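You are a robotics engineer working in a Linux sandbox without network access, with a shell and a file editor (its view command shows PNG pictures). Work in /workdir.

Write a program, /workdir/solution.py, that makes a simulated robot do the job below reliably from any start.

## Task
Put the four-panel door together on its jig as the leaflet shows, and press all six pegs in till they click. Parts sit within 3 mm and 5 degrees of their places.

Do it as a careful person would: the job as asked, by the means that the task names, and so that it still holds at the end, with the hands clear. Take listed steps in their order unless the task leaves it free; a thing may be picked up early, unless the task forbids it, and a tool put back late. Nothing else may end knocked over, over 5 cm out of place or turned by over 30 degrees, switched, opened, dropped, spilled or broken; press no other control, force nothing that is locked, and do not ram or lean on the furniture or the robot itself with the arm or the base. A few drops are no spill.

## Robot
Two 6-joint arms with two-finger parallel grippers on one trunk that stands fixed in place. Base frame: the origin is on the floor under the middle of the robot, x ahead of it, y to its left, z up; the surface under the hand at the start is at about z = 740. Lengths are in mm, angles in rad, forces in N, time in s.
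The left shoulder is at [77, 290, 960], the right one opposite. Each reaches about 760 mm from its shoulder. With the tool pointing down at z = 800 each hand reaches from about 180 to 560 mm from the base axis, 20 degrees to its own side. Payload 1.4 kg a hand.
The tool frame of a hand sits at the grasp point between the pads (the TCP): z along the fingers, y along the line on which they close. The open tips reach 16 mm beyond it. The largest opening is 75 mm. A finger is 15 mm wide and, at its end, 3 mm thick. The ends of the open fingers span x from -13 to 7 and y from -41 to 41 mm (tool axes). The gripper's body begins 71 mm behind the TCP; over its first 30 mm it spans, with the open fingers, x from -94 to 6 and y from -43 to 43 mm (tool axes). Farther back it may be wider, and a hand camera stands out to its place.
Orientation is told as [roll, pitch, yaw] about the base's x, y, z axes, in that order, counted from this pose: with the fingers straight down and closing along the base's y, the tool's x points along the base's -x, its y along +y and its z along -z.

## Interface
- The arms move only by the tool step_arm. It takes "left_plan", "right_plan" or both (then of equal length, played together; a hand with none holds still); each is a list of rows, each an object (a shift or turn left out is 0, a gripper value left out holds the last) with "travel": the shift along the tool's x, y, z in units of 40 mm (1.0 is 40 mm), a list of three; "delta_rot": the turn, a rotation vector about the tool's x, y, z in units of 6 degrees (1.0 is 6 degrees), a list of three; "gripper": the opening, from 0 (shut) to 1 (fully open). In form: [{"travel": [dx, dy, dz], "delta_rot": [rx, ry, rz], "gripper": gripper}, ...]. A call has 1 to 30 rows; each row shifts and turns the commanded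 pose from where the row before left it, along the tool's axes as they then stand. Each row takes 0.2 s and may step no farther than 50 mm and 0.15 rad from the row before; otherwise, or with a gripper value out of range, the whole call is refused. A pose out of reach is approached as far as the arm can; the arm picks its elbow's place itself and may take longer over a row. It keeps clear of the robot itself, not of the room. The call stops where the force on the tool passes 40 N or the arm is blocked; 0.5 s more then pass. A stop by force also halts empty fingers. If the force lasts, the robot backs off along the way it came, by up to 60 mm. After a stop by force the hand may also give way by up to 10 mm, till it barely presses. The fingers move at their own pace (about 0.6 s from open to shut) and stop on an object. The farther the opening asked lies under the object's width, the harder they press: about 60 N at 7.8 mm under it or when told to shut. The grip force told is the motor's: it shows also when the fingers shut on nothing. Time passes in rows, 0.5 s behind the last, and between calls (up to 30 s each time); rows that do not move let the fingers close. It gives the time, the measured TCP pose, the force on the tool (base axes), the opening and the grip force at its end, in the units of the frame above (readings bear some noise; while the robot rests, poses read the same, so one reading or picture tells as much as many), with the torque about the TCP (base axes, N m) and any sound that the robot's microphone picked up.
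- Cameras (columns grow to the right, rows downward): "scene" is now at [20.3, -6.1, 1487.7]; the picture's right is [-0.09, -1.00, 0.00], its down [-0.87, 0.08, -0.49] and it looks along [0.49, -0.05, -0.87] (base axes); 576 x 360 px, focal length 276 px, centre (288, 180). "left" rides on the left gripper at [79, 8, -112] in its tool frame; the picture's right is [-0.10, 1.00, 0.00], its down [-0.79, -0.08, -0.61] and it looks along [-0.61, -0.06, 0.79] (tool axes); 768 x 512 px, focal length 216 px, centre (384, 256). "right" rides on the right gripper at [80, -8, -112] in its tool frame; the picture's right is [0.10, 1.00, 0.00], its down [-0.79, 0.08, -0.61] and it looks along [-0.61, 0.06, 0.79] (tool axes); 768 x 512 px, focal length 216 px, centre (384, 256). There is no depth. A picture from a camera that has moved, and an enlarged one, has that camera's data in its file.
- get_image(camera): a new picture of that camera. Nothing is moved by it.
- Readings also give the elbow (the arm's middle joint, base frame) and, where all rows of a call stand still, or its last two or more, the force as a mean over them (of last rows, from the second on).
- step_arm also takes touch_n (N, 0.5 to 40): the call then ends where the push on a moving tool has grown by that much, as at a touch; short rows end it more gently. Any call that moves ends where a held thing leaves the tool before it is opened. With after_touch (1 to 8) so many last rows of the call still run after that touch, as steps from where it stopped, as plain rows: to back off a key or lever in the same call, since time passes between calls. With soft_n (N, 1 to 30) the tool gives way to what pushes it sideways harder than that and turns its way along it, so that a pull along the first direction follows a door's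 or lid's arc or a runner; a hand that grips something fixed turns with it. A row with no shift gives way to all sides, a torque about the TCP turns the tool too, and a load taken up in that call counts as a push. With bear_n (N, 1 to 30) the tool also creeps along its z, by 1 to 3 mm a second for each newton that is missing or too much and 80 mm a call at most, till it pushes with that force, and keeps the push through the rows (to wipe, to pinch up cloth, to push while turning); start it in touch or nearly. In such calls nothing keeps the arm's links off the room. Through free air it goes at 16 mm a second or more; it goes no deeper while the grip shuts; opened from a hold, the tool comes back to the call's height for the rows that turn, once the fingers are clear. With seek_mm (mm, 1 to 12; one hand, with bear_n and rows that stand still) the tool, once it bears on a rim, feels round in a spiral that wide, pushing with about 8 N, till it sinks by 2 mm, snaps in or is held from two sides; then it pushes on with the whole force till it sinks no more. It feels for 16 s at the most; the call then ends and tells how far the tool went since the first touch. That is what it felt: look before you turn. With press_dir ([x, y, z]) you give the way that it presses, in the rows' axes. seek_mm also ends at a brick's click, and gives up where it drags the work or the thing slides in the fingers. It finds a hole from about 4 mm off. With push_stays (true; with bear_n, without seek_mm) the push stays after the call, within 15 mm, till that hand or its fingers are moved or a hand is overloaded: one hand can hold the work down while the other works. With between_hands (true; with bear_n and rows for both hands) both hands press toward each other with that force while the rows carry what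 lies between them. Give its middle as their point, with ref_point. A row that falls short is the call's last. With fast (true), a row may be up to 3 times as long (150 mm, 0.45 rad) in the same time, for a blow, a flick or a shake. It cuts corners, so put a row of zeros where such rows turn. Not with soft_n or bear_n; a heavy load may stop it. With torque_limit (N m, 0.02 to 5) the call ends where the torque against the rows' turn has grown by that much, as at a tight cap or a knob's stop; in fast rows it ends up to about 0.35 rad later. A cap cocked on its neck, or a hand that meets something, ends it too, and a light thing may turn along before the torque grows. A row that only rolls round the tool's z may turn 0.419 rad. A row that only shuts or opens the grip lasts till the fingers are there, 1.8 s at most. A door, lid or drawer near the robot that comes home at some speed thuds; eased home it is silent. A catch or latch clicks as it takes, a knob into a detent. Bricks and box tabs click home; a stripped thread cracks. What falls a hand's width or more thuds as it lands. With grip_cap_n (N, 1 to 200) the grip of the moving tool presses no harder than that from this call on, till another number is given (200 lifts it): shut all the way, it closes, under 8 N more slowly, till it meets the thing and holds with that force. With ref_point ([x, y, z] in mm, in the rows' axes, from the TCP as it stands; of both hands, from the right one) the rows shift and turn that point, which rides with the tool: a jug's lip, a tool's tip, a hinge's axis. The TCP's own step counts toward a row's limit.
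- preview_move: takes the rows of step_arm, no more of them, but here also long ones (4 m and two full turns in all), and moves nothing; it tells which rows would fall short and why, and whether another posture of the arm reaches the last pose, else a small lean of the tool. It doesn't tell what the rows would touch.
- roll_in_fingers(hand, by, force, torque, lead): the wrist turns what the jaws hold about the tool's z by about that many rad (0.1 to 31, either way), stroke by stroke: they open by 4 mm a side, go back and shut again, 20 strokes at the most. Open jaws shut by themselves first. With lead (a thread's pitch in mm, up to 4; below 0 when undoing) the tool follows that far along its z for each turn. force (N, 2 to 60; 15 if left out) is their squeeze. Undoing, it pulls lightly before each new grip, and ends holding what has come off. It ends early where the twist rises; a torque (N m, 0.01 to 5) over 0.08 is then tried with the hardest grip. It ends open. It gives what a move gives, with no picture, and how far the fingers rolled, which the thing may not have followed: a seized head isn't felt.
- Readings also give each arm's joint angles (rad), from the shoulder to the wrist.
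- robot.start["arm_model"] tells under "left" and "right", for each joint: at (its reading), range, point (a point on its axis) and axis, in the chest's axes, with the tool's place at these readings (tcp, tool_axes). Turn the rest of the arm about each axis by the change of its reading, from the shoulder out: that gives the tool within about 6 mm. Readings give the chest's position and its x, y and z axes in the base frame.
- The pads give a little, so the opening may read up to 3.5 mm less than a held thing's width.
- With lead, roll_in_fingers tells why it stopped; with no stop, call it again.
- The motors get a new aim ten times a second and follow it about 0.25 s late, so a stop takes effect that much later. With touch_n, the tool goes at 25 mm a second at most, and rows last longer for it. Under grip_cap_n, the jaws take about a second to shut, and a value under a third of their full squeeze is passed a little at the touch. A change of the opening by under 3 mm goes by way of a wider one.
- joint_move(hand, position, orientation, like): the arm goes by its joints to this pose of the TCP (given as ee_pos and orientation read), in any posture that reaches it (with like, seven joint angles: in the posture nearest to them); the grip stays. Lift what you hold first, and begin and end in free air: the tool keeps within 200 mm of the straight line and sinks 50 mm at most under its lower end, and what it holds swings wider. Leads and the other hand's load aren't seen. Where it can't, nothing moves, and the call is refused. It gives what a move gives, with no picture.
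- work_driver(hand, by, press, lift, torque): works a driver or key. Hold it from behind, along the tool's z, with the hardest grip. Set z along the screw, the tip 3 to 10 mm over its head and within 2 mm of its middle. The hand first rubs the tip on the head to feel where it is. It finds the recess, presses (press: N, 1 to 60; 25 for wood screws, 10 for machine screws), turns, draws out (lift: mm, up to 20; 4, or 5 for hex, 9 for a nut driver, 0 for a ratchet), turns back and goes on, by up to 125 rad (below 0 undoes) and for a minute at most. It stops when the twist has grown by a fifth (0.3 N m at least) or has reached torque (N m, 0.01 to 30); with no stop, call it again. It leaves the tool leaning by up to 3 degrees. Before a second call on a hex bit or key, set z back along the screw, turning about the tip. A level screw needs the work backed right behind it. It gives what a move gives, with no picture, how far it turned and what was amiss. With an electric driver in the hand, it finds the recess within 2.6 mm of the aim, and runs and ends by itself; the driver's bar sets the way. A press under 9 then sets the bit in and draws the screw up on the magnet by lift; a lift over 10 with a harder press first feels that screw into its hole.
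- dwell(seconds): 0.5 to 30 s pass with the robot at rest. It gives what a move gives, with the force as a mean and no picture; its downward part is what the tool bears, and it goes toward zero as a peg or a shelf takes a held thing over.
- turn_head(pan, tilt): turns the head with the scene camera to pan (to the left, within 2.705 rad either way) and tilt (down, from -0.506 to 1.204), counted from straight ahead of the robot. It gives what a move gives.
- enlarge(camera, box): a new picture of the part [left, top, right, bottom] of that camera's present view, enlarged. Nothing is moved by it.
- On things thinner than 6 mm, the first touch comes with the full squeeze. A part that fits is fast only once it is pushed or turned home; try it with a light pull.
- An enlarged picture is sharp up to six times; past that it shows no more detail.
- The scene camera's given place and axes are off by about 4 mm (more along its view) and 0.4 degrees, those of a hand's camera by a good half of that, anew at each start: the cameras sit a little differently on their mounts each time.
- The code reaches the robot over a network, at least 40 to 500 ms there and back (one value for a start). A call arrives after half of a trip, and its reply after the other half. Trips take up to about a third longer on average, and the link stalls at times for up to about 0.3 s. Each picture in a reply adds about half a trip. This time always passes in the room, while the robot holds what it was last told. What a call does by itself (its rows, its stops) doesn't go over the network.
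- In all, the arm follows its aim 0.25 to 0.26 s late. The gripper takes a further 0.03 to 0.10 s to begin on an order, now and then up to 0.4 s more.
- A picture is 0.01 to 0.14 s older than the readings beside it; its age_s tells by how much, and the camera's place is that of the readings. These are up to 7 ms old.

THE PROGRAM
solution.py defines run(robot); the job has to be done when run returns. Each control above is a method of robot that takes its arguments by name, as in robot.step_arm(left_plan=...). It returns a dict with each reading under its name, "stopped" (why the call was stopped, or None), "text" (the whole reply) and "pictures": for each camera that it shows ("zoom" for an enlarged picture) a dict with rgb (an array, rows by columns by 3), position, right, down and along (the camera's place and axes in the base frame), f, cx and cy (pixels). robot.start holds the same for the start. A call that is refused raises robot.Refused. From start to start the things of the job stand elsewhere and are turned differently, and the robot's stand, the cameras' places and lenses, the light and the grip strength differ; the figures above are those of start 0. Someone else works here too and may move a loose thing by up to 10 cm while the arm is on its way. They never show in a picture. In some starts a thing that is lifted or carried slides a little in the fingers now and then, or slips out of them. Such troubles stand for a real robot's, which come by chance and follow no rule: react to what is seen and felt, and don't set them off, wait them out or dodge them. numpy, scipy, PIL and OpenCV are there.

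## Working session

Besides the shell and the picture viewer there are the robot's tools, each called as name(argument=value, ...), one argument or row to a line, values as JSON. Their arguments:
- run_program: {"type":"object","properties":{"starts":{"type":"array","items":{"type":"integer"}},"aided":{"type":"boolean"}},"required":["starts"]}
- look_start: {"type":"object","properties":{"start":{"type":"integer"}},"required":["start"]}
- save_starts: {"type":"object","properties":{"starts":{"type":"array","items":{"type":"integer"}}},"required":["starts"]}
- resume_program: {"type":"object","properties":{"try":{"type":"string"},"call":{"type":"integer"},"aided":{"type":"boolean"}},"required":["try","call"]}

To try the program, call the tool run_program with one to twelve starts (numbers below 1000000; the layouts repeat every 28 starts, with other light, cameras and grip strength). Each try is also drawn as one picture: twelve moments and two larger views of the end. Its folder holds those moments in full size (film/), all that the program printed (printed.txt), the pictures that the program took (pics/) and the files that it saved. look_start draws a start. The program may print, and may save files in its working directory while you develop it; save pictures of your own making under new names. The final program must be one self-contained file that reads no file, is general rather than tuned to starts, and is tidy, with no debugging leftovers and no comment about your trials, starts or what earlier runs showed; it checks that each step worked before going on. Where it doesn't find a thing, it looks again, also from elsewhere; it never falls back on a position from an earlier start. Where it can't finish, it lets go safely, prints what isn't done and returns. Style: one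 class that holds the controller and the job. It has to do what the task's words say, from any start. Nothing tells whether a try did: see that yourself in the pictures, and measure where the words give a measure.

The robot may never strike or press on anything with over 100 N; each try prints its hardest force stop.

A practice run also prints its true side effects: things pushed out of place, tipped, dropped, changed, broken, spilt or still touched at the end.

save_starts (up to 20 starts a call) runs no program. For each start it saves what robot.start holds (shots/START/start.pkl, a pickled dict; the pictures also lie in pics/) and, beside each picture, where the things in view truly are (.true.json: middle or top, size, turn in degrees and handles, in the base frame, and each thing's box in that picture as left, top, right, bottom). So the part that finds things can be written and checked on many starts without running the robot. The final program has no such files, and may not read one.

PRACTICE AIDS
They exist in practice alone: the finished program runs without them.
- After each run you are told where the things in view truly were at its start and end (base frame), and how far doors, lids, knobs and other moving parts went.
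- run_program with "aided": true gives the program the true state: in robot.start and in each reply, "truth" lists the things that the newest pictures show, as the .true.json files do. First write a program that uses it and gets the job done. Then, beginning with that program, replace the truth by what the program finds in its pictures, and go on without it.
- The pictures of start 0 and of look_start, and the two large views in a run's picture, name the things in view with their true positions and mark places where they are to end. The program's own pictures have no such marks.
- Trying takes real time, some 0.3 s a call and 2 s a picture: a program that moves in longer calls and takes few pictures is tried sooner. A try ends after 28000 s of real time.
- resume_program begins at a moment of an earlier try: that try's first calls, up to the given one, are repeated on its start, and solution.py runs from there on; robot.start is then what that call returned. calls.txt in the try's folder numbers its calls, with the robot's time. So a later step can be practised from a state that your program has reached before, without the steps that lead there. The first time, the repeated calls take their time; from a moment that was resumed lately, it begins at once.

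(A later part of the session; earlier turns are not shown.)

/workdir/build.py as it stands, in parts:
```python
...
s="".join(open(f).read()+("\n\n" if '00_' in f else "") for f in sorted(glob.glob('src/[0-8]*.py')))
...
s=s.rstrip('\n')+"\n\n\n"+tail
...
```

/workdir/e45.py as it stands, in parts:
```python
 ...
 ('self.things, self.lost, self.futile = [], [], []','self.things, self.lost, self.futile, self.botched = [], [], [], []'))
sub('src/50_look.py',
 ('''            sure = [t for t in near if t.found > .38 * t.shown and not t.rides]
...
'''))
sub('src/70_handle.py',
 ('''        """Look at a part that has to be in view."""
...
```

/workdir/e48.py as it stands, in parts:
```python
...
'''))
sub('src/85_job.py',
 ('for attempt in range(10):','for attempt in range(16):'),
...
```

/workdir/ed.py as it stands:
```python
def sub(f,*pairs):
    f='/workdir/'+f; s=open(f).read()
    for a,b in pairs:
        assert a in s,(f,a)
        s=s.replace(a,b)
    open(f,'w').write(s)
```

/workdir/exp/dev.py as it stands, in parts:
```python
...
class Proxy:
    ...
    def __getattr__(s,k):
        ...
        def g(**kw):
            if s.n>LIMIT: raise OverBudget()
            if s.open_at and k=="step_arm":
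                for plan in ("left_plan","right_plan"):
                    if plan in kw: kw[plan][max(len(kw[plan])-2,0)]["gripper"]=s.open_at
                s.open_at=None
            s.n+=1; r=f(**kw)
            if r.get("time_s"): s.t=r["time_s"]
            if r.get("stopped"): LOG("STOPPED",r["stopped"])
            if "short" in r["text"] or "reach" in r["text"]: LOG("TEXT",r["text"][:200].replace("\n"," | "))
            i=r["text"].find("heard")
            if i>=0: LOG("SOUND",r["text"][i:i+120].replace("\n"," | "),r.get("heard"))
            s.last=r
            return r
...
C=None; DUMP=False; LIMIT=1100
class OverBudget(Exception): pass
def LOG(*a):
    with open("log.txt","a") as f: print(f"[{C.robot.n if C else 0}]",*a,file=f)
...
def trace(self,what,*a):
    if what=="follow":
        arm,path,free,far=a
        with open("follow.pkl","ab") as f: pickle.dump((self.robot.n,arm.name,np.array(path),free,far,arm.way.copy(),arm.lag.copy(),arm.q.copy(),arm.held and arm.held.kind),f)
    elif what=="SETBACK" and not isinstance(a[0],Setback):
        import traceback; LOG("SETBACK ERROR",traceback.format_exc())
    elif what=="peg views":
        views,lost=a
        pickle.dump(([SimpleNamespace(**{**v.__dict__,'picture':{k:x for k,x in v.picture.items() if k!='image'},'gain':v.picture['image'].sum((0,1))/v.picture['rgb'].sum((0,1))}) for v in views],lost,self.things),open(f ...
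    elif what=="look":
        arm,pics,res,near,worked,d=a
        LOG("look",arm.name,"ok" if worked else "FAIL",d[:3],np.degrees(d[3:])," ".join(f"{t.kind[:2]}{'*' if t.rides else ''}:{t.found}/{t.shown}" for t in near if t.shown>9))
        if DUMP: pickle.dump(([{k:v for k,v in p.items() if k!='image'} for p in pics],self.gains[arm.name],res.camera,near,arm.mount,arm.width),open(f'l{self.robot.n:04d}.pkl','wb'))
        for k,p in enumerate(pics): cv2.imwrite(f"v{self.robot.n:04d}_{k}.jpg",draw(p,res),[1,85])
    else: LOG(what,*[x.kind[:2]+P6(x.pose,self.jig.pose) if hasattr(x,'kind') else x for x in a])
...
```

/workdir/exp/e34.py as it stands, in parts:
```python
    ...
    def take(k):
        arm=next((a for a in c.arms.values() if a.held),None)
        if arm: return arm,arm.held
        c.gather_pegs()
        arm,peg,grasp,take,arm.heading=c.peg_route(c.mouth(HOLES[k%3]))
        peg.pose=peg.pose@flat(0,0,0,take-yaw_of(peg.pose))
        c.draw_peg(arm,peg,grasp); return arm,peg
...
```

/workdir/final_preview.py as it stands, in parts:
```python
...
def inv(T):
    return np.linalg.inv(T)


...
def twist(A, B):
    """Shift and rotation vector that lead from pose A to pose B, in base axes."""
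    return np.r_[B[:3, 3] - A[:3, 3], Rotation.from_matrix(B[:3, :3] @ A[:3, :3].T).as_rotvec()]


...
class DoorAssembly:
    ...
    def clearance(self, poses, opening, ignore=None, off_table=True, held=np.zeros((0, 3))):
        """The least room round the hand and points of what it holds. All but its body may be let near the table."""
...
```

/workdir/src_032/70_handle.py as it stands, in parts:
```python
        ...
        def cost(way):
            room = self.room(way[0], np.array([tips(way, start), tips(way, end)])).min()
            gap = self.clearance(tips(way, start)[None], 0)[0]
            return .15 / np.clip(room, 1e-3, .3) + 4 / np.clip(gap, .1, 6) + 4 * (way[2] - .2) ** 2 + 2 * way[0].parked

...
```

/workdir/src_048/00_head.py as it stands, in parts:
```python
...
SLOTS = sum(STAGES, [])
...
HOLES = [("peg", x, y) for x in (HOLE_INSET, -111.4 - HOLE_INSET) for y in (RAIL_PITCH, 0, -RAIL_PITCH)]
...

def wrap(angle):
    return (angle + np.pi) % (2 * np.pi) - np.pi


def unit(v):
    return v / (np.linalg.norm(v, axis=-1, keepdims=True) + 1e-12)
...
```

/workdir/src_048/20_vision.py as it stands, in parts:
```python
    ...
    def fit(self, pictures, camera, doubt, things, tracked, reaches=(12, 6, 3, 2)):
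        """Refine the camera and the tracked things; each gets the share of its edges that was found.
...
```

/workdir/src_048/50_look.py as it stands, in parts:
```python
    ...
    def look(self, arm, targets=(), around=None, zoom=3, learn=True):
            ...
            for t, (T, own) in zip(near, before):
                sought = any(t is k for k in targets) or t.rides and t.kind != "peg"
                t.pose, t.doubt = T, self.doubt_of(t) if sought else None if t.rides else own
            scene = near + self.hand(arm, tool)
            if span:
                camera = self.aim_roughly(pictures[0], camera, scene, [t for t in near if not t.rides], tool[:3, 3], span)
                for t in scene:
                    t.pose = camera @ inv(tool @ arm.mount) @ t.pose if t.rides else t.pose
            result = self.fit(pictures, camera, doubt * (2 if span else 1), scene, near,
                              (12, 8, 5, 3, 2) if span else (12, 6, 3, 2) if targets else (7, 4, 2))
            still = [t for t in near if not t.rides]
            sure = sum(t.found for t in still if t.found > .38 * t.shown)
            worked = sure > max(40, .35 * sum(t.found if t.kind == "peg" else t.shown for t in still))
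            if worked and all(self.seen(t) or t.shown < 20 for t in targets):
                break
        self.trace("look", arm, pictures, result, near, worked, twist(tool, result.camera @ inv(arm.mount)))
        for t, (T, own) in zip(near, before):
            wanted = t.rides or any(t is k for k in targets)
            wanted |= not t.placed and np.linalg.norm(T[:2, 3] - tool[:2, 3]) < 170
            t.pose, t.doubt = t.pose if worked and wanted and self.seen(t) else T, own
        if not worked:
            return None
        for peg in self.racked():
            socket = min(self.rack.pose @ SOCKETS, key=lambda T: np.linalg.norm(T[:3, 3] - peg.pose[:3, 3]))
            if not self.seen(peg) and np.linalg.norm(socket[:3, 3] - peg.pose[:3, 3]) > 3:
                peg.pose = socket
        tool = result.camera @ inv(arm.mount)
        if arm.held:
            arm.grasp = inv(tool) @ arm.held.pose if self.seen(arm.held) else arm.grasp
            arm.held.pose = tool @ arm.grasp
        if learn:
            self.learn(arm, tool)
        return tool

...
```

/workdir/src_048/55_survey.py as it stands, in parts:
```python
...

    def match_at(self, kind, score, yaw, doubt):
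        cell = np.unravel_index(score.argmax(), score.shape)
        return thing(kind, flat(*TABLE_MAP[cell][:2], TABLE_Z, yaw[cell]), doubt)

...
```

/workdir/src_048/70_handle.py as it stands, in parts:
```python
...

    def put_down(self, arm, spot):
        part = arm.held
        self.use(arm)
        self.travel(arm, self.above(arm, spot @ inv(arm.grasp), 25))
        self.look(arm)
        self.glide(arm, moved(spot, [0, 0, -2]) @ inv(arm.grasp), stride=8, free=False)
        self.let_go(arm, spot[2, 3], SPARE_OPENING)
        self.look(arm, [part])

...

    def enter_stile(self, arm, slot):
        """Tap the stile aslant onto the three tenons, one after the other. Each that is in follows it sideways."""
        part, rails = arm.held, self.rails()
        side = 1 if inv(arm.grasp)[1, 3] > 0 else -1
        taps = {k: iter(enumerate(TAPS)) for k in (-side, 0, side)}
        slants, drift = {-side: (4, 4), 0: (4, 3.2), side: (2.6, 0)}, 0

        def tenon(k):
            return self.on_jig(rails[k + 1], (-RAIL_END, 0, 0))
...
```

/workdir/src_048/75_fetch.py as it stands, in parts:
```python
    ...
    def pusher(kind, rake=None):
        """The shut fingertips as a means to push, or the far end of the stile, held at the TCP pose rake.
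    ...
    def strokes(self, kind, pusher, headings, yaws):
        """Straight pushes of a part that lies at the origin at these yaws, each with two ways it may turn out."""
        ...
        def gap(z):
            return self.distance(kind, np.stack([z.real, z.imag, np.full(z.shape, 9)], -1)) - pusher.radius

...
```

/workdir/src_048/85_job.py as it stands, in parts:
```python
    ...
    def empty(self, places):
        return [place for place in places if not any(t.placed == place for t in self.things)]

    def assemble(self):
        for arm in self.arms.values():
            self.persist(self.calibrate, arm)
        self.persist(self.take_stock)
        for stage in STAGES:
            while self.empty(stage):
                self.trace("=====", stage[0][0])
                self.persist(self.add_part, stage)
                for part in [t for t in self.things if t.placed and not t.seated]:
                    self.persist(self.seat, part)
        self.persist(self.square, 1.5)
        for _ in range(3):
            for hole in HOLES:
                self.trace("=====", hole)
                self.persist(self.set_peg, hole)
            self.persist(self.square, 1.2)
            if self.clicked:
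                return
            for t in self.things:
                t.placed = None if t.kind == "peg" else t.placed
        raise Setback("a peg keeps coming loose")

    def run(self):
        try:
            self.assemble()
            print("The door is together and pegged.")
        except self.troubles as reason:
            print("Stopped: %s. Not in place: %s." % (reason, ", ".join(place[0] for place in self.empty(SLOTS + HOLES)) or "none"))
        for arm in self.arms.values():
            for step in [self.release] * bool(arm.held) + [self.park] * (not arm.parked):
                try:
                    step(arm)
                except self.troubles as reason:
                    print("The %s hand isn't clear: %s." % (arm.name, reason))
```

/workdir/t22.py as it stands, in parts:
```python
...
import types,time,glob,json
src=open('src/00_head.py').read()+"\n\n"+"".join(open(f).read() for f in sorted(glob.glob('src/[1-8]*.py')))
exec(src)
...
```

```bash
cd /workdir && cat src/20_vision.py && cat build.py
```

```text
    # ---------------------------------------------------------------- fitting pictures

    @staticmethod
    def camera_pose(picture):
        T = np.eye(4)
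        T[:3, :3] = Rotation.from_matrix(
            np.stack([picture[k] for k in ("right", "down", "along")], 1)).as_matrix()
        T[:3, 3] = picture["position"]
        return T

    @staticmethod
    def project(picture, camera, points):
        p = (np.asarray(points, float) - camera[:3, 3]) @ camera[:3, :3]
        return p[..., :2] / np.maximum(p[..., 2:], 1) * picture["f"] + (picture["cx"], picture["cy"])

    @staticmethod
    def rays(picture, camera, pixels):
        d = (np.asarray(pixels, float) - (picture["cx"], picture["cy"])) / picture["f"]
        return np.concatenate([d, np.ones_like(d[..., :1])], -1) @ camera[:3, :3].T

    @staticmethod
    def sample(image, pixels):
        """Image values at pixel positions of any array shape."""
        at = (np.asarray(pixels) - .5).astype(np.float32).reshape(-1, 2)
        grid = np.resize(at, (len(at) // 1024 + 1, 1024, 2))
        out = cv2.remap(image, grid, None, cv2.INTER_LINEAR, borderMode=cv2.BORDER_REPLICATE)
        return out.reshape(-1, *image.shape[2:])[:len(at)].reshape(*np.shape(pixels)[:-1], *image.shape[2:])

    @staticmethod
    def chroma(rgb):
        log = np.log(np.maximum(rgb, 0) + 2)
        return np.stack([log[..., 0] - log[..., 1], log[..., 2] - log[..., 1], log[..., 1]], -1)

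    @staticmethod
    def mismatch(colour, material):
        """Squared distance of a chroma from a material's."""
        return (((colour[..., :2] - COLOUR[material, :2]) / SPREAD[material]) ** 2).sum(-1)

    def colour_cast(self, rgb):
        """Channel gains that bring the table, the largest greenish area, to its own colour."""
        colour = self.chroma(cv2.blur(rgb, (5, 5)).astype(np.float32))[::3, ::3].reshape(-1, 3)
        colour = colour[(colour[:, 2] > 4.0) & (colour[:, 2] < 5.45)]
        green = colour[(colour[:, 0] + .6 * colour[:, 1] < -.09) & (colour[:, 0] < .06)]
        a, b = np.median(green[:, :2], 0) - COLOUR[TABLE, :2] if len(green) > 100 else (0, 0)
        return np.exp([-a, 0, -b]).astype(np.float32)

    @staticmethod
    def cast(origin, directions, things):
        """Depth, material, face normal and owner of what each ray meets first."""
        with np.errstate(divide="ignore", invalid="ignore"):
            depth = np.where(directions[:, 2] < 0, (TABLE_Z - origin[2]) / directions[:, 2], 1e5)
            material, owner = np.full(len(depth), TABLE), np.full(len(depth), -1)
            normal = np.tile([0., 0, 1], (len(depth), 1))
            along = unit(directions)
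            for index, thing in enumerate(things):
                form = SHAPES[thing.kind]
                corners = apply(thing.pose, form.corners) - origin
                middle = corners.mean(0)
                size = ((corners - middle) ** 2).sum(1).max()
                near = np.flatnonzero(middle @ middle - (along @ middle) ** 2 < size)
                for plane, stuff in zip(form.planes @ inv(thing.pose), form.materials):
                    rate = directions[near] @ plane[:, :3].T
                    t = -(plane[:, :3] @ origin + plane[:, 3]) / rate
                    entries = np.where(rate < 0, t, -np.inf)
                    enter, leave = entries.max(1), np.where(rate >= 0, t, np.inf).min(1)
                    hit = (enter < leave) & (enter > 0) & (enter < depth[near])
                    at = near[hit]
                    depth[at], material[at], owner[at] = enter[hit], stuff, index
                    normal[at] = unit(plane[entries[hit].argmax(1), :3])
        return depth, material, normal, owner

    @staticmethod
    def peg_outline(peg, eye):
        """Points and directions along both sides of a peg and round its ends."""
        axis, rows = peg.pose[:3, 2], []
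        sides = [(h, a) for h in np.arange(4, PEG_LENGTH - 3, 1.3) for a in (0, np.pi)]
        ends = [(h, sign * a) for h, sign in ((PEG_ROUND, -1), (PEG_LENGTH - PEG_ROUND, 1)) for a in np.linspace(.5, 2.64, 11)]
        for height, angle in sides + ends:
            view = unit(peg.pose[:3, 3] + axis * height - eye)
            side = unit(np.cross(axis, view))
            out = side * np.cos(angle) + np.cross(view, side) * np.sin(angle)
            rim = unit(out - axis * (out @ axis)) * (PEG_RADIUS - PEG_ROUND) + out * PEG_ROUND
            rows.append(np.r_[peg.pose[:3, 3] + axis * height + rim, np.cross(view, out)])
        return np.array(rows)

    def expected_edges(self, picture, camera, things, tracked):
        """The edge points of the tracked things that should show, and what lies on either side."""
        eye, rows = camera[:3, 3], [np.zeros((0, 8))]
        for index, thing in enumerate(things):
            if not any(thing is t for t in tracked):
                continue
            form, R = SHAPES[thing.kind], thing.pose[:3, :3]
            if thing.kind == "peg":
                outline = self.peg_outline(thing, eye)
                rows.append(np.c_[outline, np.tile([index, PEG], (len(outline), 1))])
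                continue
            view = apply(inv(thing.pose), eye) - form.edges[:, :3]
            facing = ((view * form.edges[:, 6:9]).sum(1) > 0) | ((view * form.edges[:, 9:]).sum(1) > 0)
            for part, inner in ((form.edges[facing], -1), (form.rims, HOLE)):
                rows.append(np.c_[apply(thing.pose, part[:, :3]), part[:, 3:6] @ R.T,
                                  np.tile([index, inner], (len(part), 1))])
        rows = np.vstack(rows)
        pixel = self.project(picture, camera, rows[:, :3])
        depth = (rows[:, :3] - eye) @ camera[:3, 2]
        size = np.array(picture["rgb"].shape[1::-1])
        keep = (depth > 30) & (pixel > 5).all(1) & (pixel < size - 5).all(1)
        rows, pixel, depth = rows[keep], pixel[keep], depth[keep]
        point, owner, inner = rows[:, :3], rows[:, 6].astype(int), rows[:, 7].astype(int)
        along = self.project(picture, camera, point + .1 * rows[:, 3:6]) - pixel
        across = unit(along)[:, ::-1] * (1, -1)
        step = (.5 * picture["f"] / depth)[:, None] * across
        hits = [self.cast(eye, self.rays(picture, camera, pixel + s * step), things) for s in (-1, 1)]
        (d0, m0, n0, o0), (d1, m1, n1, o1) = hits
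        own0, own1 = (o0 == owner) & (abs(d0 - depth) < 4), (o1 == owner) & (abs(d1 - depth) < 4)
        shows = (own0 | own1) & (np.minimum(d0, d1) > depth - 3)
        shows = np.where(inner == PEG, np.minimum(d0, d1) > depth - 4.5, shows)
        m0, m1 = np.where(inner == PEG, PEG, m0), np.where(inner == HOLE, HOLE, m1)
        m0, m1 = np.where(inner == HOLE, WOOD, m0), np.where((inner == HOLE) & ~own0, WOOD, m1)
        slope = n1[:, 2] - n0[:, 2]
        keep = shows & (m0 != GRIPPER) & (m1 != GRIPPER) & ((m0 != m1) | (abs(slope) > .5))
        keep &= (np.linalg.norm(along, axis=1) * depth / picture["f"] > .03) & (np.maximum(d0, d1) < 3e3)
        keep &= (m0 != m1) | (m0 == WOOD) | (m0 == ORANGE) | (m0 == RACK)
        step_up = COLOUR[m1, 2] - COLOUR[m0, 2] + .45 * slope
        return SimpleNamespace(point=point[keep], pixel=pixel[keep], across=across[keep], owner=owner[keep],
                               before=m0[keep], after=m1[keep], step=step_up[keep])

    def match_edges(self, picture, edges, reach):
        """Offset of each expected edge along its normal, and the trust in it."""
        pitch = max(1.0, reach / 10)
        image = cv2.GaussianBlur(picture["image"], (0, 0), .7 * pitch)
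        offsets = np.arange(-round(reach / pitch) - 4, round(reach / pitch) + 5) * pitch
        line = edges.pixel[:, None] + offsets[None, :, None] * edges.across[:, None]
        aside = edges.across[:, None, ::-1] * (1, -1) * 1.3 * pitch
        profile = sum(self.sample(image, line + k * aside) for k in (-1, 0, 1)) / 3
        opponent = profile @ np.array([[.33, 2.5, 0], [.34, -2.5, -1.5], [.33, 0, 1.5]], np.float32)
        slope = np.linalg.norm(opponent[:, 4:-2] - opponent[:, 2:-4], axis=-1)
        left, peak, right = slope[:, :-2], slope[:, 1:-1], slope[:, 2:]
        before = self.chroma(profile[:, :-8] + profile[:, 1:-7] + profile[:, 2:-6])
        after = self.chroma(profile[:, 6:-2] + profile[:, 7:-1] + profile[:, 8:])
        crease = (edges.before == edges.after)[:, None]
        rise = after[..., 2] - before[..., 2]
        cost = self.mismatch(before, edges.before[:, None]) + self.mismatch(after, edges.after[:, None])
        shade = ((rise - edges.step[:, None]) / .35) ** 2
        cost += 20 * (crease & (rise * np.sign(edges.step[:, None]) < .07))
        contrast = peak / (profile[:, 4:-4].mean(-1) + 15)
        score = 2 * np.log(contrast + 1e-3) - (cost + shade) / 2 - 1.5 * (offsets[4:-4] / reach) ** 2
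        score[(peak < left) | (peak < right)] = -1e3
        best = np.arange(len(score)), score.argmax(1)
        bend = np.minimum(left[best] + right[best] - 2 * peak[best], -1e-3)
        offset = offsets[4:-4][best[1]] + pitch * np.clip((left[best] - right[best]) / (2 * bend), -.5, .5)
        trust = np.clip(contrast[best] / .15 - .25, 0, 1) * np.clip((16 - cost[best] - np.minimum(shade[best], 4)) / 8, 0, 1)
        return offset, trust * (score[best] > -100) * np.where(crease[:, 0], .5, 1)

    def likeness(self, picture, blur):
        """One map for each material: how much each pixel looks like it."""
        colour = self.chroma(cv2.GaussianBlur(picture["image"], (0, 0), 1.0))
        maps = np.stack([np.exp(-self.mismatch(colour, m) / 2 - ((colour[..., 2] - 4.9 - COLOUR[m, 2]) / .45) ** 2 / 2)
                         / SPREAD[m].prod() for m in range(len(COLOUR))], -1)
        maps[..., HOLE] = 0
        maps[..., WOOD] += maps[..., FENCE]
        maps[..., FENCE] = 0
        maps /= maps.sum(-1, keepdims=True) + .5
        maps[..., FENCE] = maps[..., WOOD]
        return cv2.GaussianBlur(maps.astype(np.float32), (0, 0), blur)

    def aim_roughly(self, picture, camera, things, tracked, pivot, span):
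        """Turn the camera about the pivot, up to span rad, till the outlines fall into place."""
        edges = self.expected_edges(picture, camera, things, tracked)
        pick = np.flatnonzero((edges.before != edges.after) & (edges.after != HOLE))
        if len(pick) < 20:
            return camera
        pick = pick[::len(pick) // 300 + 1]
        point, across = edges.point[pick], edges.across[pick]
        for width, blur in ((span, 2.5), (span / 4, 1.5)):
            maps = self.likeness(picture, blur)
            height, length = maps.shape[:2]
            steps = np.linspace(-width, width, 15)
            turns = np.array(list(itertools.product(steps, steps, steps[1::2])))
            local = np.einsum("kji,nj->kni", Rotation.from_rotvec(turns).as_matrix(), point - pivot) + pivot
            pixel, score = self.project(picture, camera, local), 0
            for side, own, other in ((-1, edges.before, edges.after), (1, edges.after, edges.before)):
                at = np.clip(pixel + side * 1.6 * blur * across, 0, (length - 1, height - 1)).astype(int)
                score += (maps[at[..., 1], at[..., 0], own[pick]] - maps[at[..., 1], at[..., 0], other[pick]]).mean(1)
            best = turns[np.argmax(score - .03 * ((turns / span) ** 2).sum(1))]
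            camera = pose(pivot, best) @ pose(-pivot) @ camera
        return camera

    def fit(self, pictures, camera, doubt, things, tracked, reaches=(12, 6, 3, 2)):
        """Refine the camera and the tracked things; each gets the share of its edges that was found.

        doubt is a square root of the camera's covariance (mm and rad, base axes). A thing's own doubt
        is in its own axes, or None where it is known. Things that ride on the hand follow the camera.
        """
        free = [t for t in tracked if t.doubt is not None]
        scale = block_diag(doubt, *[t.doubt for t in free])
        total, H = np.zeros(len(scale)), np.eye(len(scale))
        for reach in reaches:
            found = []
            for picture in pictures:
                edges = self.expected_edges(picture, camera, things, tracked)
                if len(edges.point):
                    span = reach * max(1, picture.get("zoom", 1) ** .7)
                    offset, edges.trust = self.match_edges(picture, edges, span)
                    edges.target = (edges.pixel * edges.across).sum(1) + offset
                    edges.local = np.array([apply(inv(t.pose), edges.point) for t in things])[
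                        edges.owner, np.arange(len(offset))]
                    edges.picture, edges.noise = picture, span / reach * .5
                    found.append(edges)
            if not found:
                break
            for tight in (.7, .5, .35, .3):
                H, g = np.eye(len(scale)), -total
                for edges in found:
                    J, edges.error = self.edge_errors(edges, camera, things, free)
                    weight = edges.trust / (1 + (edges.error / (2 * edges.noise * reach * tight)) ** 2) ** 2
                    J = J @ scale
                    H += J.T @ (J * weight[:, None]) / (2 * edges.noise) ** 2
                    g -= J.T @ (weight * edges.error) / (2 * edges.noise) ** 2
                step = np.linalg.solve(H, g)
                total, change = total + step, scale @ step
                shift = moved(camera, change[:6]) @ inv(camera)
                camera = shift @ camera
                for k, thing in enumerate(free, 1):
                    thing.pose = thing.pose @ pose(change[6 * k:6 * k + 3], change[6 * k + 3:6 * k + 6])
                for thing in things:
                    if thing.rides:
                        thing.pose = shift @ thing.pose
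        spread = np.sqrt(np.diag(scale @ np.linalg.solve(H, scale.T)))
        for k, thing in enumerate(free, 1):
            thing.spread = spread[6 * k:6 * k + 6]
        for index, thing in enumerate(things):
            good = [((abs(e.error) < 2.5 * e.noise) & (e.trust > .2))[(e.owner == index) & (e.before != e.after)]
                    for e in found]
            thing.shown, thing.found = sum(len(k) for k in good), sum(int(k.sum()) for k in good)
        return SimpleNamespace(camera=camera, spread=spread[:6], edges=found)

    def edge_errors(self, edges, camera, things, free):
        """Distances of the model's edge points from the picture's edges, and their derivatives."""
        poses = np.array([t.pose for t in things])[edges.owner]
        arm = np.einsum("nij,nj->ni", poses[:, :3, :3], edges.local) + poses[:, :3, 3] - camera[:3, 3]
        p = arm @ camera[:3, :3]
        lateral = (edges.across * p[:, :2]).sum(1) / p[:, 2]
        picture = edges.picture
        error = lateral * picture["f"] + edges.across @ (picture["cx"], picture["cy"]) - edges.target
        pull = (np.c_[edges.across, -lateral] * picture["f"] / p[:, 2:]) @ camera[:3, :3].T
        J = np.zeros((len(arm), 6 + 6 * len(free)))
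        still = ~np.array([t.rides for t in things])[edges.owner]
        J[:, :6] = -np.c_[pull, np.cross(arm, pull)] * still[:, None]
        for k, thing in enumerate(free, 1):
            own = edges.owner == next(i for i, t in enumerate(things) if t is thing)
            push = pull[own] @ thing.pose[:3, :3]
            J[own, 6 * k:6 * k + 6] = np.c_[push, np.cross(edges.local[own], push)]
        return J, error
import sys,glob,ast
s="".join(open(f).read()+("\n\n" if '00_' in f else "") for f in sorted(glob.glob('src/[0-8]*.py')))
final=len(sys.argv)<2 or sys.argv[1].startswith('-o')
tail=open('src/90_run.py').read() if final else open('exp/dev.py').read()+open(sys.argv[1]).read()
s=s.rstrip('\n')+"\n\n\n"+tail
if final:
    drop=set()
    for n in ast.walk(ast.parse(s)):
        if isinstance(n,ast.Expr) and isinstance(n.value,ast.Call) and getattr(n.value.func,'attr','')=='trace':
            drop|=set(range(n.lineno,n.end_lineno+1))
    s="".join(l for k,l in enumerate(s.splitlines(True),1) if k not in drop)
    assert 'trace' not in s
compile(s,'solution.py','exec')
open(sys.argv[2] if final and len(sys.argv)>2 else 'solution.py','w').write(s)
```

```bash
cd /workdir && grep -n "spread" src/*.py | cut -c1-140; cat > e51.py <<'E'
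from ed import sub
sub('src/20_vision.py',
('''        spread = np.sqrt(np.diag(scale @ np.linalg.solve(H, scale.T)))
        for k, thing in enumerate(free, 1):
            thing.spread = spread[6 * k:6 * k + 6]
''',''),
('''        return SimpleNamespace(camera=camera, spread=spread[:6], edges=found)
''','''        self.trace("fit", found)
        return camera
'''),
('''        total, H = np.zeros(len(scale)), np.eye(len(scale))
''','''        total = np.zeros(len(scale))
'''),
('''"""Refine the camera and the tracked things; each gets the share of its edges that was found.''',
 '''"""Refine the camera, which is returned, and the tracked things; each gets the share of its edges that was found.'''))
sub('src/50_look.py',
('''            result = self.fit(pictures''','''            camera = self.fit(pictures'''),
('''self.trace("look", arm, pictures, result, near, worked, twist(tool, result.camera @ inv(arm.mount)))''',
 '''self.trace("look", arm, pictures, camera, near, worked, twist(tool, camera @ inv(arm.mount)))'''),
('''        tool = result.camera @ inv(arm.mount)''','''        tool = camera @ inv(arm.mount)'''))
sub('exp/dev.py',
('''    elif what=="look":
        arm,pics,res,near,worked,d=a
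''','''    elif what=="fit":
        global EDGES; EDGES=a[0]
    elif what=="look":
        arm,pics,res,near,worked,d=a; res=SimpleNamespace(camera=res,edges=EDGES)
'''),
('''LOG("TEXT",r["text"][:200].replace("\\n"," | "))''','''LOG("TEXT",[l for l in r["text"].split("\\n") if "short" in l or "reach" in l])'''))
E
python3 e51.py && grep -n "self.fit(" src/*.py | cut -c1-150 && python3 build.py -o final_preview.py && cat > lint.py <<'E'
import ast,sys,collections
src=open(sys.argv[1]).read(); tree=ast.parse(src)
loads=collections.Counter(n.id for n in ast.walk(tree) if isinstance(n,ast.Name) and isinstance(n.ctx,ast.Load))
attrs=collections.Counter(n.attr for n in ast.walk(tree) if isinstance(n,ast.Attribute) and isinstance(n.ctx,ast.Load))
for n in tree.body:
    if isinstance(n,ast.Assign):
        for t in n.targets:
            for m in ast.walk(t):
                if isinstance(m,ast.Name) and not loads[m.id]: print('unused global',m.id)
    if isinstance(n,ast.FunctionDef) and not loads[n.name]: print('unused func',n.name)
    if isinstance(n,(ast.Import,ast.ImportFrom)):
        for a in n.names:
            if not loads[a.asname or a.name]: print('unused import',a.name)
    if isinstance(n,ast.ClassDef):
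        for f in n.body:
            if isinstance(f,ast.FunctionDef) and not attrs[f.name]: print('unused method',f.name)
for f in ast.walk(tree):
    if isinstance(f,ast.FunctionDef):
        st={n.id for n in ast.walk(f) if isinstance(n,ast.Name) and isinstance(n.ctx,ast.Store)}|{a.arg for a in f.args.args}
        ld={n.id for n in ast.walk(f) if isinstance(n,ast.Name) and isinstance(n.ctx,ast.Load)}
        if st-ld-{'_'}: print(f.name,'unused',st-ld-{'_'})
        if not ast.get_docstring(f) and f.end_lineno-f.lineno>6: print(f.name,'no doc')
for n in ast.walk(tree):
    if isinstance(n,ast.Attribute) and isinstance(n.ctx,ast.Store) and not attrs[n.attr]: print('attr never read',n.attr)
    if isinstance(n,ast.Call) and getattr(n.func,'id','')=='SimpleNamespace':
        for k in n.keywords:
            if k.arg and not attrs[k.arg]: print('field never read',k.arg)
print('long',[(k,len(l)) for k,l in enumerate(src.split('\n'),1) if len(l)>130], 'lines',src.count('\n'))
E
python3 lint.py final_preview.py
```

```text
src/20_vision.py:229:        spread = np.sqrt(np.diag(scale @ np.linalg.solve(H, scale.T)))
src/20_vision.py:231:            thing.spread = spread[6 * k:6 * k + 6]
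src/20_vision.py:236:        return SimpleNamespace(camera=camera, spread=spread[:6], edges=found)
src/55_survey.py:166:        spread = np.linspace(0, 1 + lost.searches % 3, 400)[:, None] ** .7 * (40, 40, .6)
src/55_survey.py:168:        for (x, y, yaw), roll in zip(self.random.normal((*middle[:2], yaw_of(lost.pose)), spread), rolls):
src/75_fetch.py:45:        half, spread = corners[:, :2].max(0), np.linalg.norm(corners[corners[:, 2] == 0][0, :2])
src/75_fetch.py:62:            lever = 1j * (at + pusher.radius * normal) / spread
src/75_fetch.py:67:            shift, yaw = shift + size * force * axes, yaw + size * spin / spread
src/50_look.py:96:            camera = self.fit(pictures, camera, doubt * (2 if span else 1), scene, near,
src/55_survey.py:76:        self.fit(view.tiles, view.camera, np.zeros((6, 6)), [jig, rack], [jig, rack], (5, 3, 2))
src/55_survey.py:101:            self.fit(view.tiles, view.camera, np.zeros((6, 6)), fixed + parts + [part], [part], (5, 3, 2))
src/55_survey.py:160:            self.fit(pictures, view.camera, np.zeros((6, 6)), near + extra, tracked, reaches)
src/80_pegs.py:101:                self.fit([view.picture], view.camera, np.zeros((6, 6)), self.things + view.hand + [peg], [peg], (2,))
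unused func wrap
unused method __init__
unused func run
__init__ no doc
edge_errors unused {'self'}
match_at unused {'self'}
put_down no doc
enter_stile unused {'slot'}
assemble no doc
run no doc
long [(1687, 134), (1749, 133), (1782, 134), (1785, 133), (2173, 132)] lines 2183
```

```bash
cd /workdir && for k in 1687 1749 1782 1785 2173; do sed -n ${k}p final_preview.py; done; cat exp/e35.py; sed -n 249,282p src/55_survey.py
```

```text
            start += way * np.maximum(gap((start[..., None] + facing[:, None] * pusher.outlines[2]) / axes[..., None]).min(-1) - 8, 0)
            steps = np.array([(c + (chart.steps.take(a) + chart.steps.take(b)) / 2).min(-1) for c, a, b in zip(cost, first, second)])
            line, heading = complex(x, y) + np.linspace(strokes.start[0, k], strokes.end[0, k], 7), chart.headings[strokes.heading[k]]
            if max(cost[k], costs.max(0).min()) < 30 and self.clearance(poses[:1], pusher.opening, None, False, pusher.edges)[0] > 2:
            print("Stopped: %s. Not in place: %s." % (reason, ", ".join(place[0] for place in self.empty(SLOTS + HOLES)) or "none"))
# full run, with pegs dropped on purpose during carries
RESUME=None; DUMP=False; LIMIT=850
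RNG=np.random.default_rng(int(os.getcwd().split("start")[-1].split("_")[0])); DROPS=[0]
_travel=DoorAssembly.travel; _follow=DoorAssembly.follow
def travel(self,arm,goal,grip=None):
    self.drop=bool(arm.held) and arm.held.kind=="peg" and arm.heading is not None and DROPS[0]<2 and RNG.random()<.4
    return _travel(self,arm,goal,grip)
def follow(self,arm,path,free=True,**o):
    if getattr(self,"drop",False):
        self.drop=False; DROPS[0]+=1
        k=int(RNG.integers(1,len(path)))
        self.robot.open_at=min((arm.width+14)/75,1); LOG("DROP",k,len(path))
        _follow(self,arm,path[:k+1],free=False); self.lose(arm)
    return _follow(self,arm,path,free,**o)
DoorAssembly.travel=travel; DoorAssembly.follow=follow
def run(robot):
    c,res=begin(robot,RESUME)
    try: c.run()
    except OverBudget: print("END",c.robot.n)
        picture = self.picture(arm.name, self.robot.start["pictures"][arm.name], camera, apply(rail.pose, (end * 55, 0, 9)), 5)
        ys, zs = np.arange(12.2, 16.1, .25), np.arange(15.5, 2, -.25)
        notches = []
        for side in (1, -1):
            face = np.stack(np.broadcast_arrays(end * 54.6, side * ys[None], zs[:, None]), -1)
            patch = self.sample(picture["image"], self.project(picture, camera, apply(rail.pose, face)))
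            shade = np.log(patch.reshape(len(zs), 2, -1, 3).mean(2) + 3)
            steps = shade[:-3] - shade[3:]
            notches.append(float(abs(2 * steps[4:-4] - steps[:-8] - steps[8:]).max()))
        self.trace("grooves", np.round(notches, 2).tolist())
        if max(notches) < .5 or any(.3 < notch < .5 for notch in notches):
            return None
        return int(notches[0] > .4) - int(notches[1] > .4)

    def inspect(self, rail):
        """Look at a rail's ends from close by. Returns whether it became clear which of its sides are grooved."""
        views = [(end, offset, tilt) for end in (1, -1) for offset in (45, 20, 70) for tilt in np.arange(0, .75, .1)]
        poses = np.array([grasp_pose(end * offset, 0, np.pi * (end > 0), tilt, 26) for end, offset, tilt in views])
        beyond = np.array([abs(apply(T, self.arms["left"].mount[:3, 3])[0]) for T in poses])
        room = np.array([self.room(arm, rail.pose @ poses) for arm in self.arms.values()])
        cost = abs(beyond - 150) / 20 + .15 / np.clip(room, .01, .3) + [(2 * (tilt - .3)) ** 2 for _, _, tilt in views]
        cost[(room < .05) | (self.clearance(rail.pose @ poses, 54, rail) < 6)] = np.inf
        for _ in range(4):
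            side, k = np.unravel_index(cost.argmin(), cost.shape)
            if not np.isfinite(cost[side, k]):
                break
            arm = self.arms[HANDS[side]]
            tool = self.approach(arm, rail, poses[k], 54, (45, 0))
            rail.groove = self.read_grooves(arm, rail, tool, views[k][0])
            if rail.groove is not None:
                return True
            cost[side] += [3 * (end == views[k][0]) for end, _, _ in views]
            cost[side, k] = np.inf
        return False
```

```bash
cd /workdir && cat > e52.py <<'E'
from ed import sub
sub('src/00_head.py',('''def wrap(angle):
    return (angle + np.pi) % (2 * np.pi) - np.pi


''',''))
sub('exp/dev.py',('''class OverBudget''','''def wrap(angle): return (angle + np.pi) % (2 * np.pi) - np.pi
class OverBudget'''))
sub('src/20_vision.py',('''    def edge_errors(self, edges''','''    @staticmethod
    def edge_errors(edges'''))
sub('src/55_survey.py',('''    def match_at(self, kind''','''    @staticmethod
    def match_at(kind'''))
sub('src/70_handle.py',('''    def put_down(self, arm, spot):
''','''    def put_down(self, arm, spot):
        """Carry the held thing to a pose on the table and leave it there."""
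'''),('''def enter_stile(self, arm, slot)''','''def enter_stile(self, arm, _slot)'''))
sub('src/75_fetch.py',
('''            start += way * np.maximum(gap((start[..., None] + facing[:, None] * pusher.outlines[2]) / axes[..., None]).min(-1) - 8, 0)
''','''            outline = (start[..., None] + facing[:, None] * pusher.outlines[2]) / axes[..., None]
            start += way * np.maximum(gap(outline).min(-1) - 8, 0)
'''),
('''            steps = np.array([(c + (chart.steps.take(a) + chart.steps.take(b)) / 2).min(-1) for c, a, b in zip(cost, first, second)])
''','''            steps = [(c + (chart.steps.take(a) + chart.steps.take(b)) / 2).min(-1) for c, a, b in zip(cost, first, second)]
'''),
('''            line, heading = complex(x, y) + np.linspace(strokes.start[0, k], strokes.end[0, k], 7), chart.headings[strokes.heading[k]]
''','''            line = complex(x, y) + np.linspace(strokes.start[0, k], strokes.end[0, k], 7)
            heading = chart.headings[strokes.heading[k]]
'''),
('''            if max(cost[k], costs.max(0).min()) < 30 and self.clearance(poses[:1], pusher.opening, None, False, pusher.edges)[0] > 2:
''','''            feasible = max(cost[k], costs.max(0).min()) < 30
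            if feasible and self.clearance(poses[:1], pusher.opening, None, False, pusher.edges)[0] > 2:
'''))
sub('src/85_job.py',
('''            print("Stopped: %s. Not in place: %s." % (reason, ", ".join(place[0] for place in self.empty(SLOTS + HOLES)) or "none"))
''','''            left = ", ".join(place[0] for place in self.empty(SLOTS + HOLES))
            print("Stopped: %s. Not in place: %s." % (reason, left or "none"))
'''),
('''    def assemble(self):
''','''    def assemble(self):
        """The leaflet's steps. If a peg is heard to pop as the door is squared at the end, all are pressed again."""
'''),
('''    def run(self):
''','''    def run(self):
        """Do the job, or tell what is left of it, and clear the hands."""
'''))
sub('exp/e35.py',('''DROPS=[0]''','''DROPS=[0 if int(os.getcwd().split("start")[-1].split("_")[0])<2000 else 9]'''),('LIMIT=850','LIMIT=1300'))
E
python3 e52.py && python3 build.py -o final_preview.py && python3 lint.py final_preview.py && python3 build.py exp/e35.py && cp -r src src_050
```

```text
unused method __init__
unused func run
__init__ no doc
enter_stile unused {'_slot'}
long [] lines 2188
```

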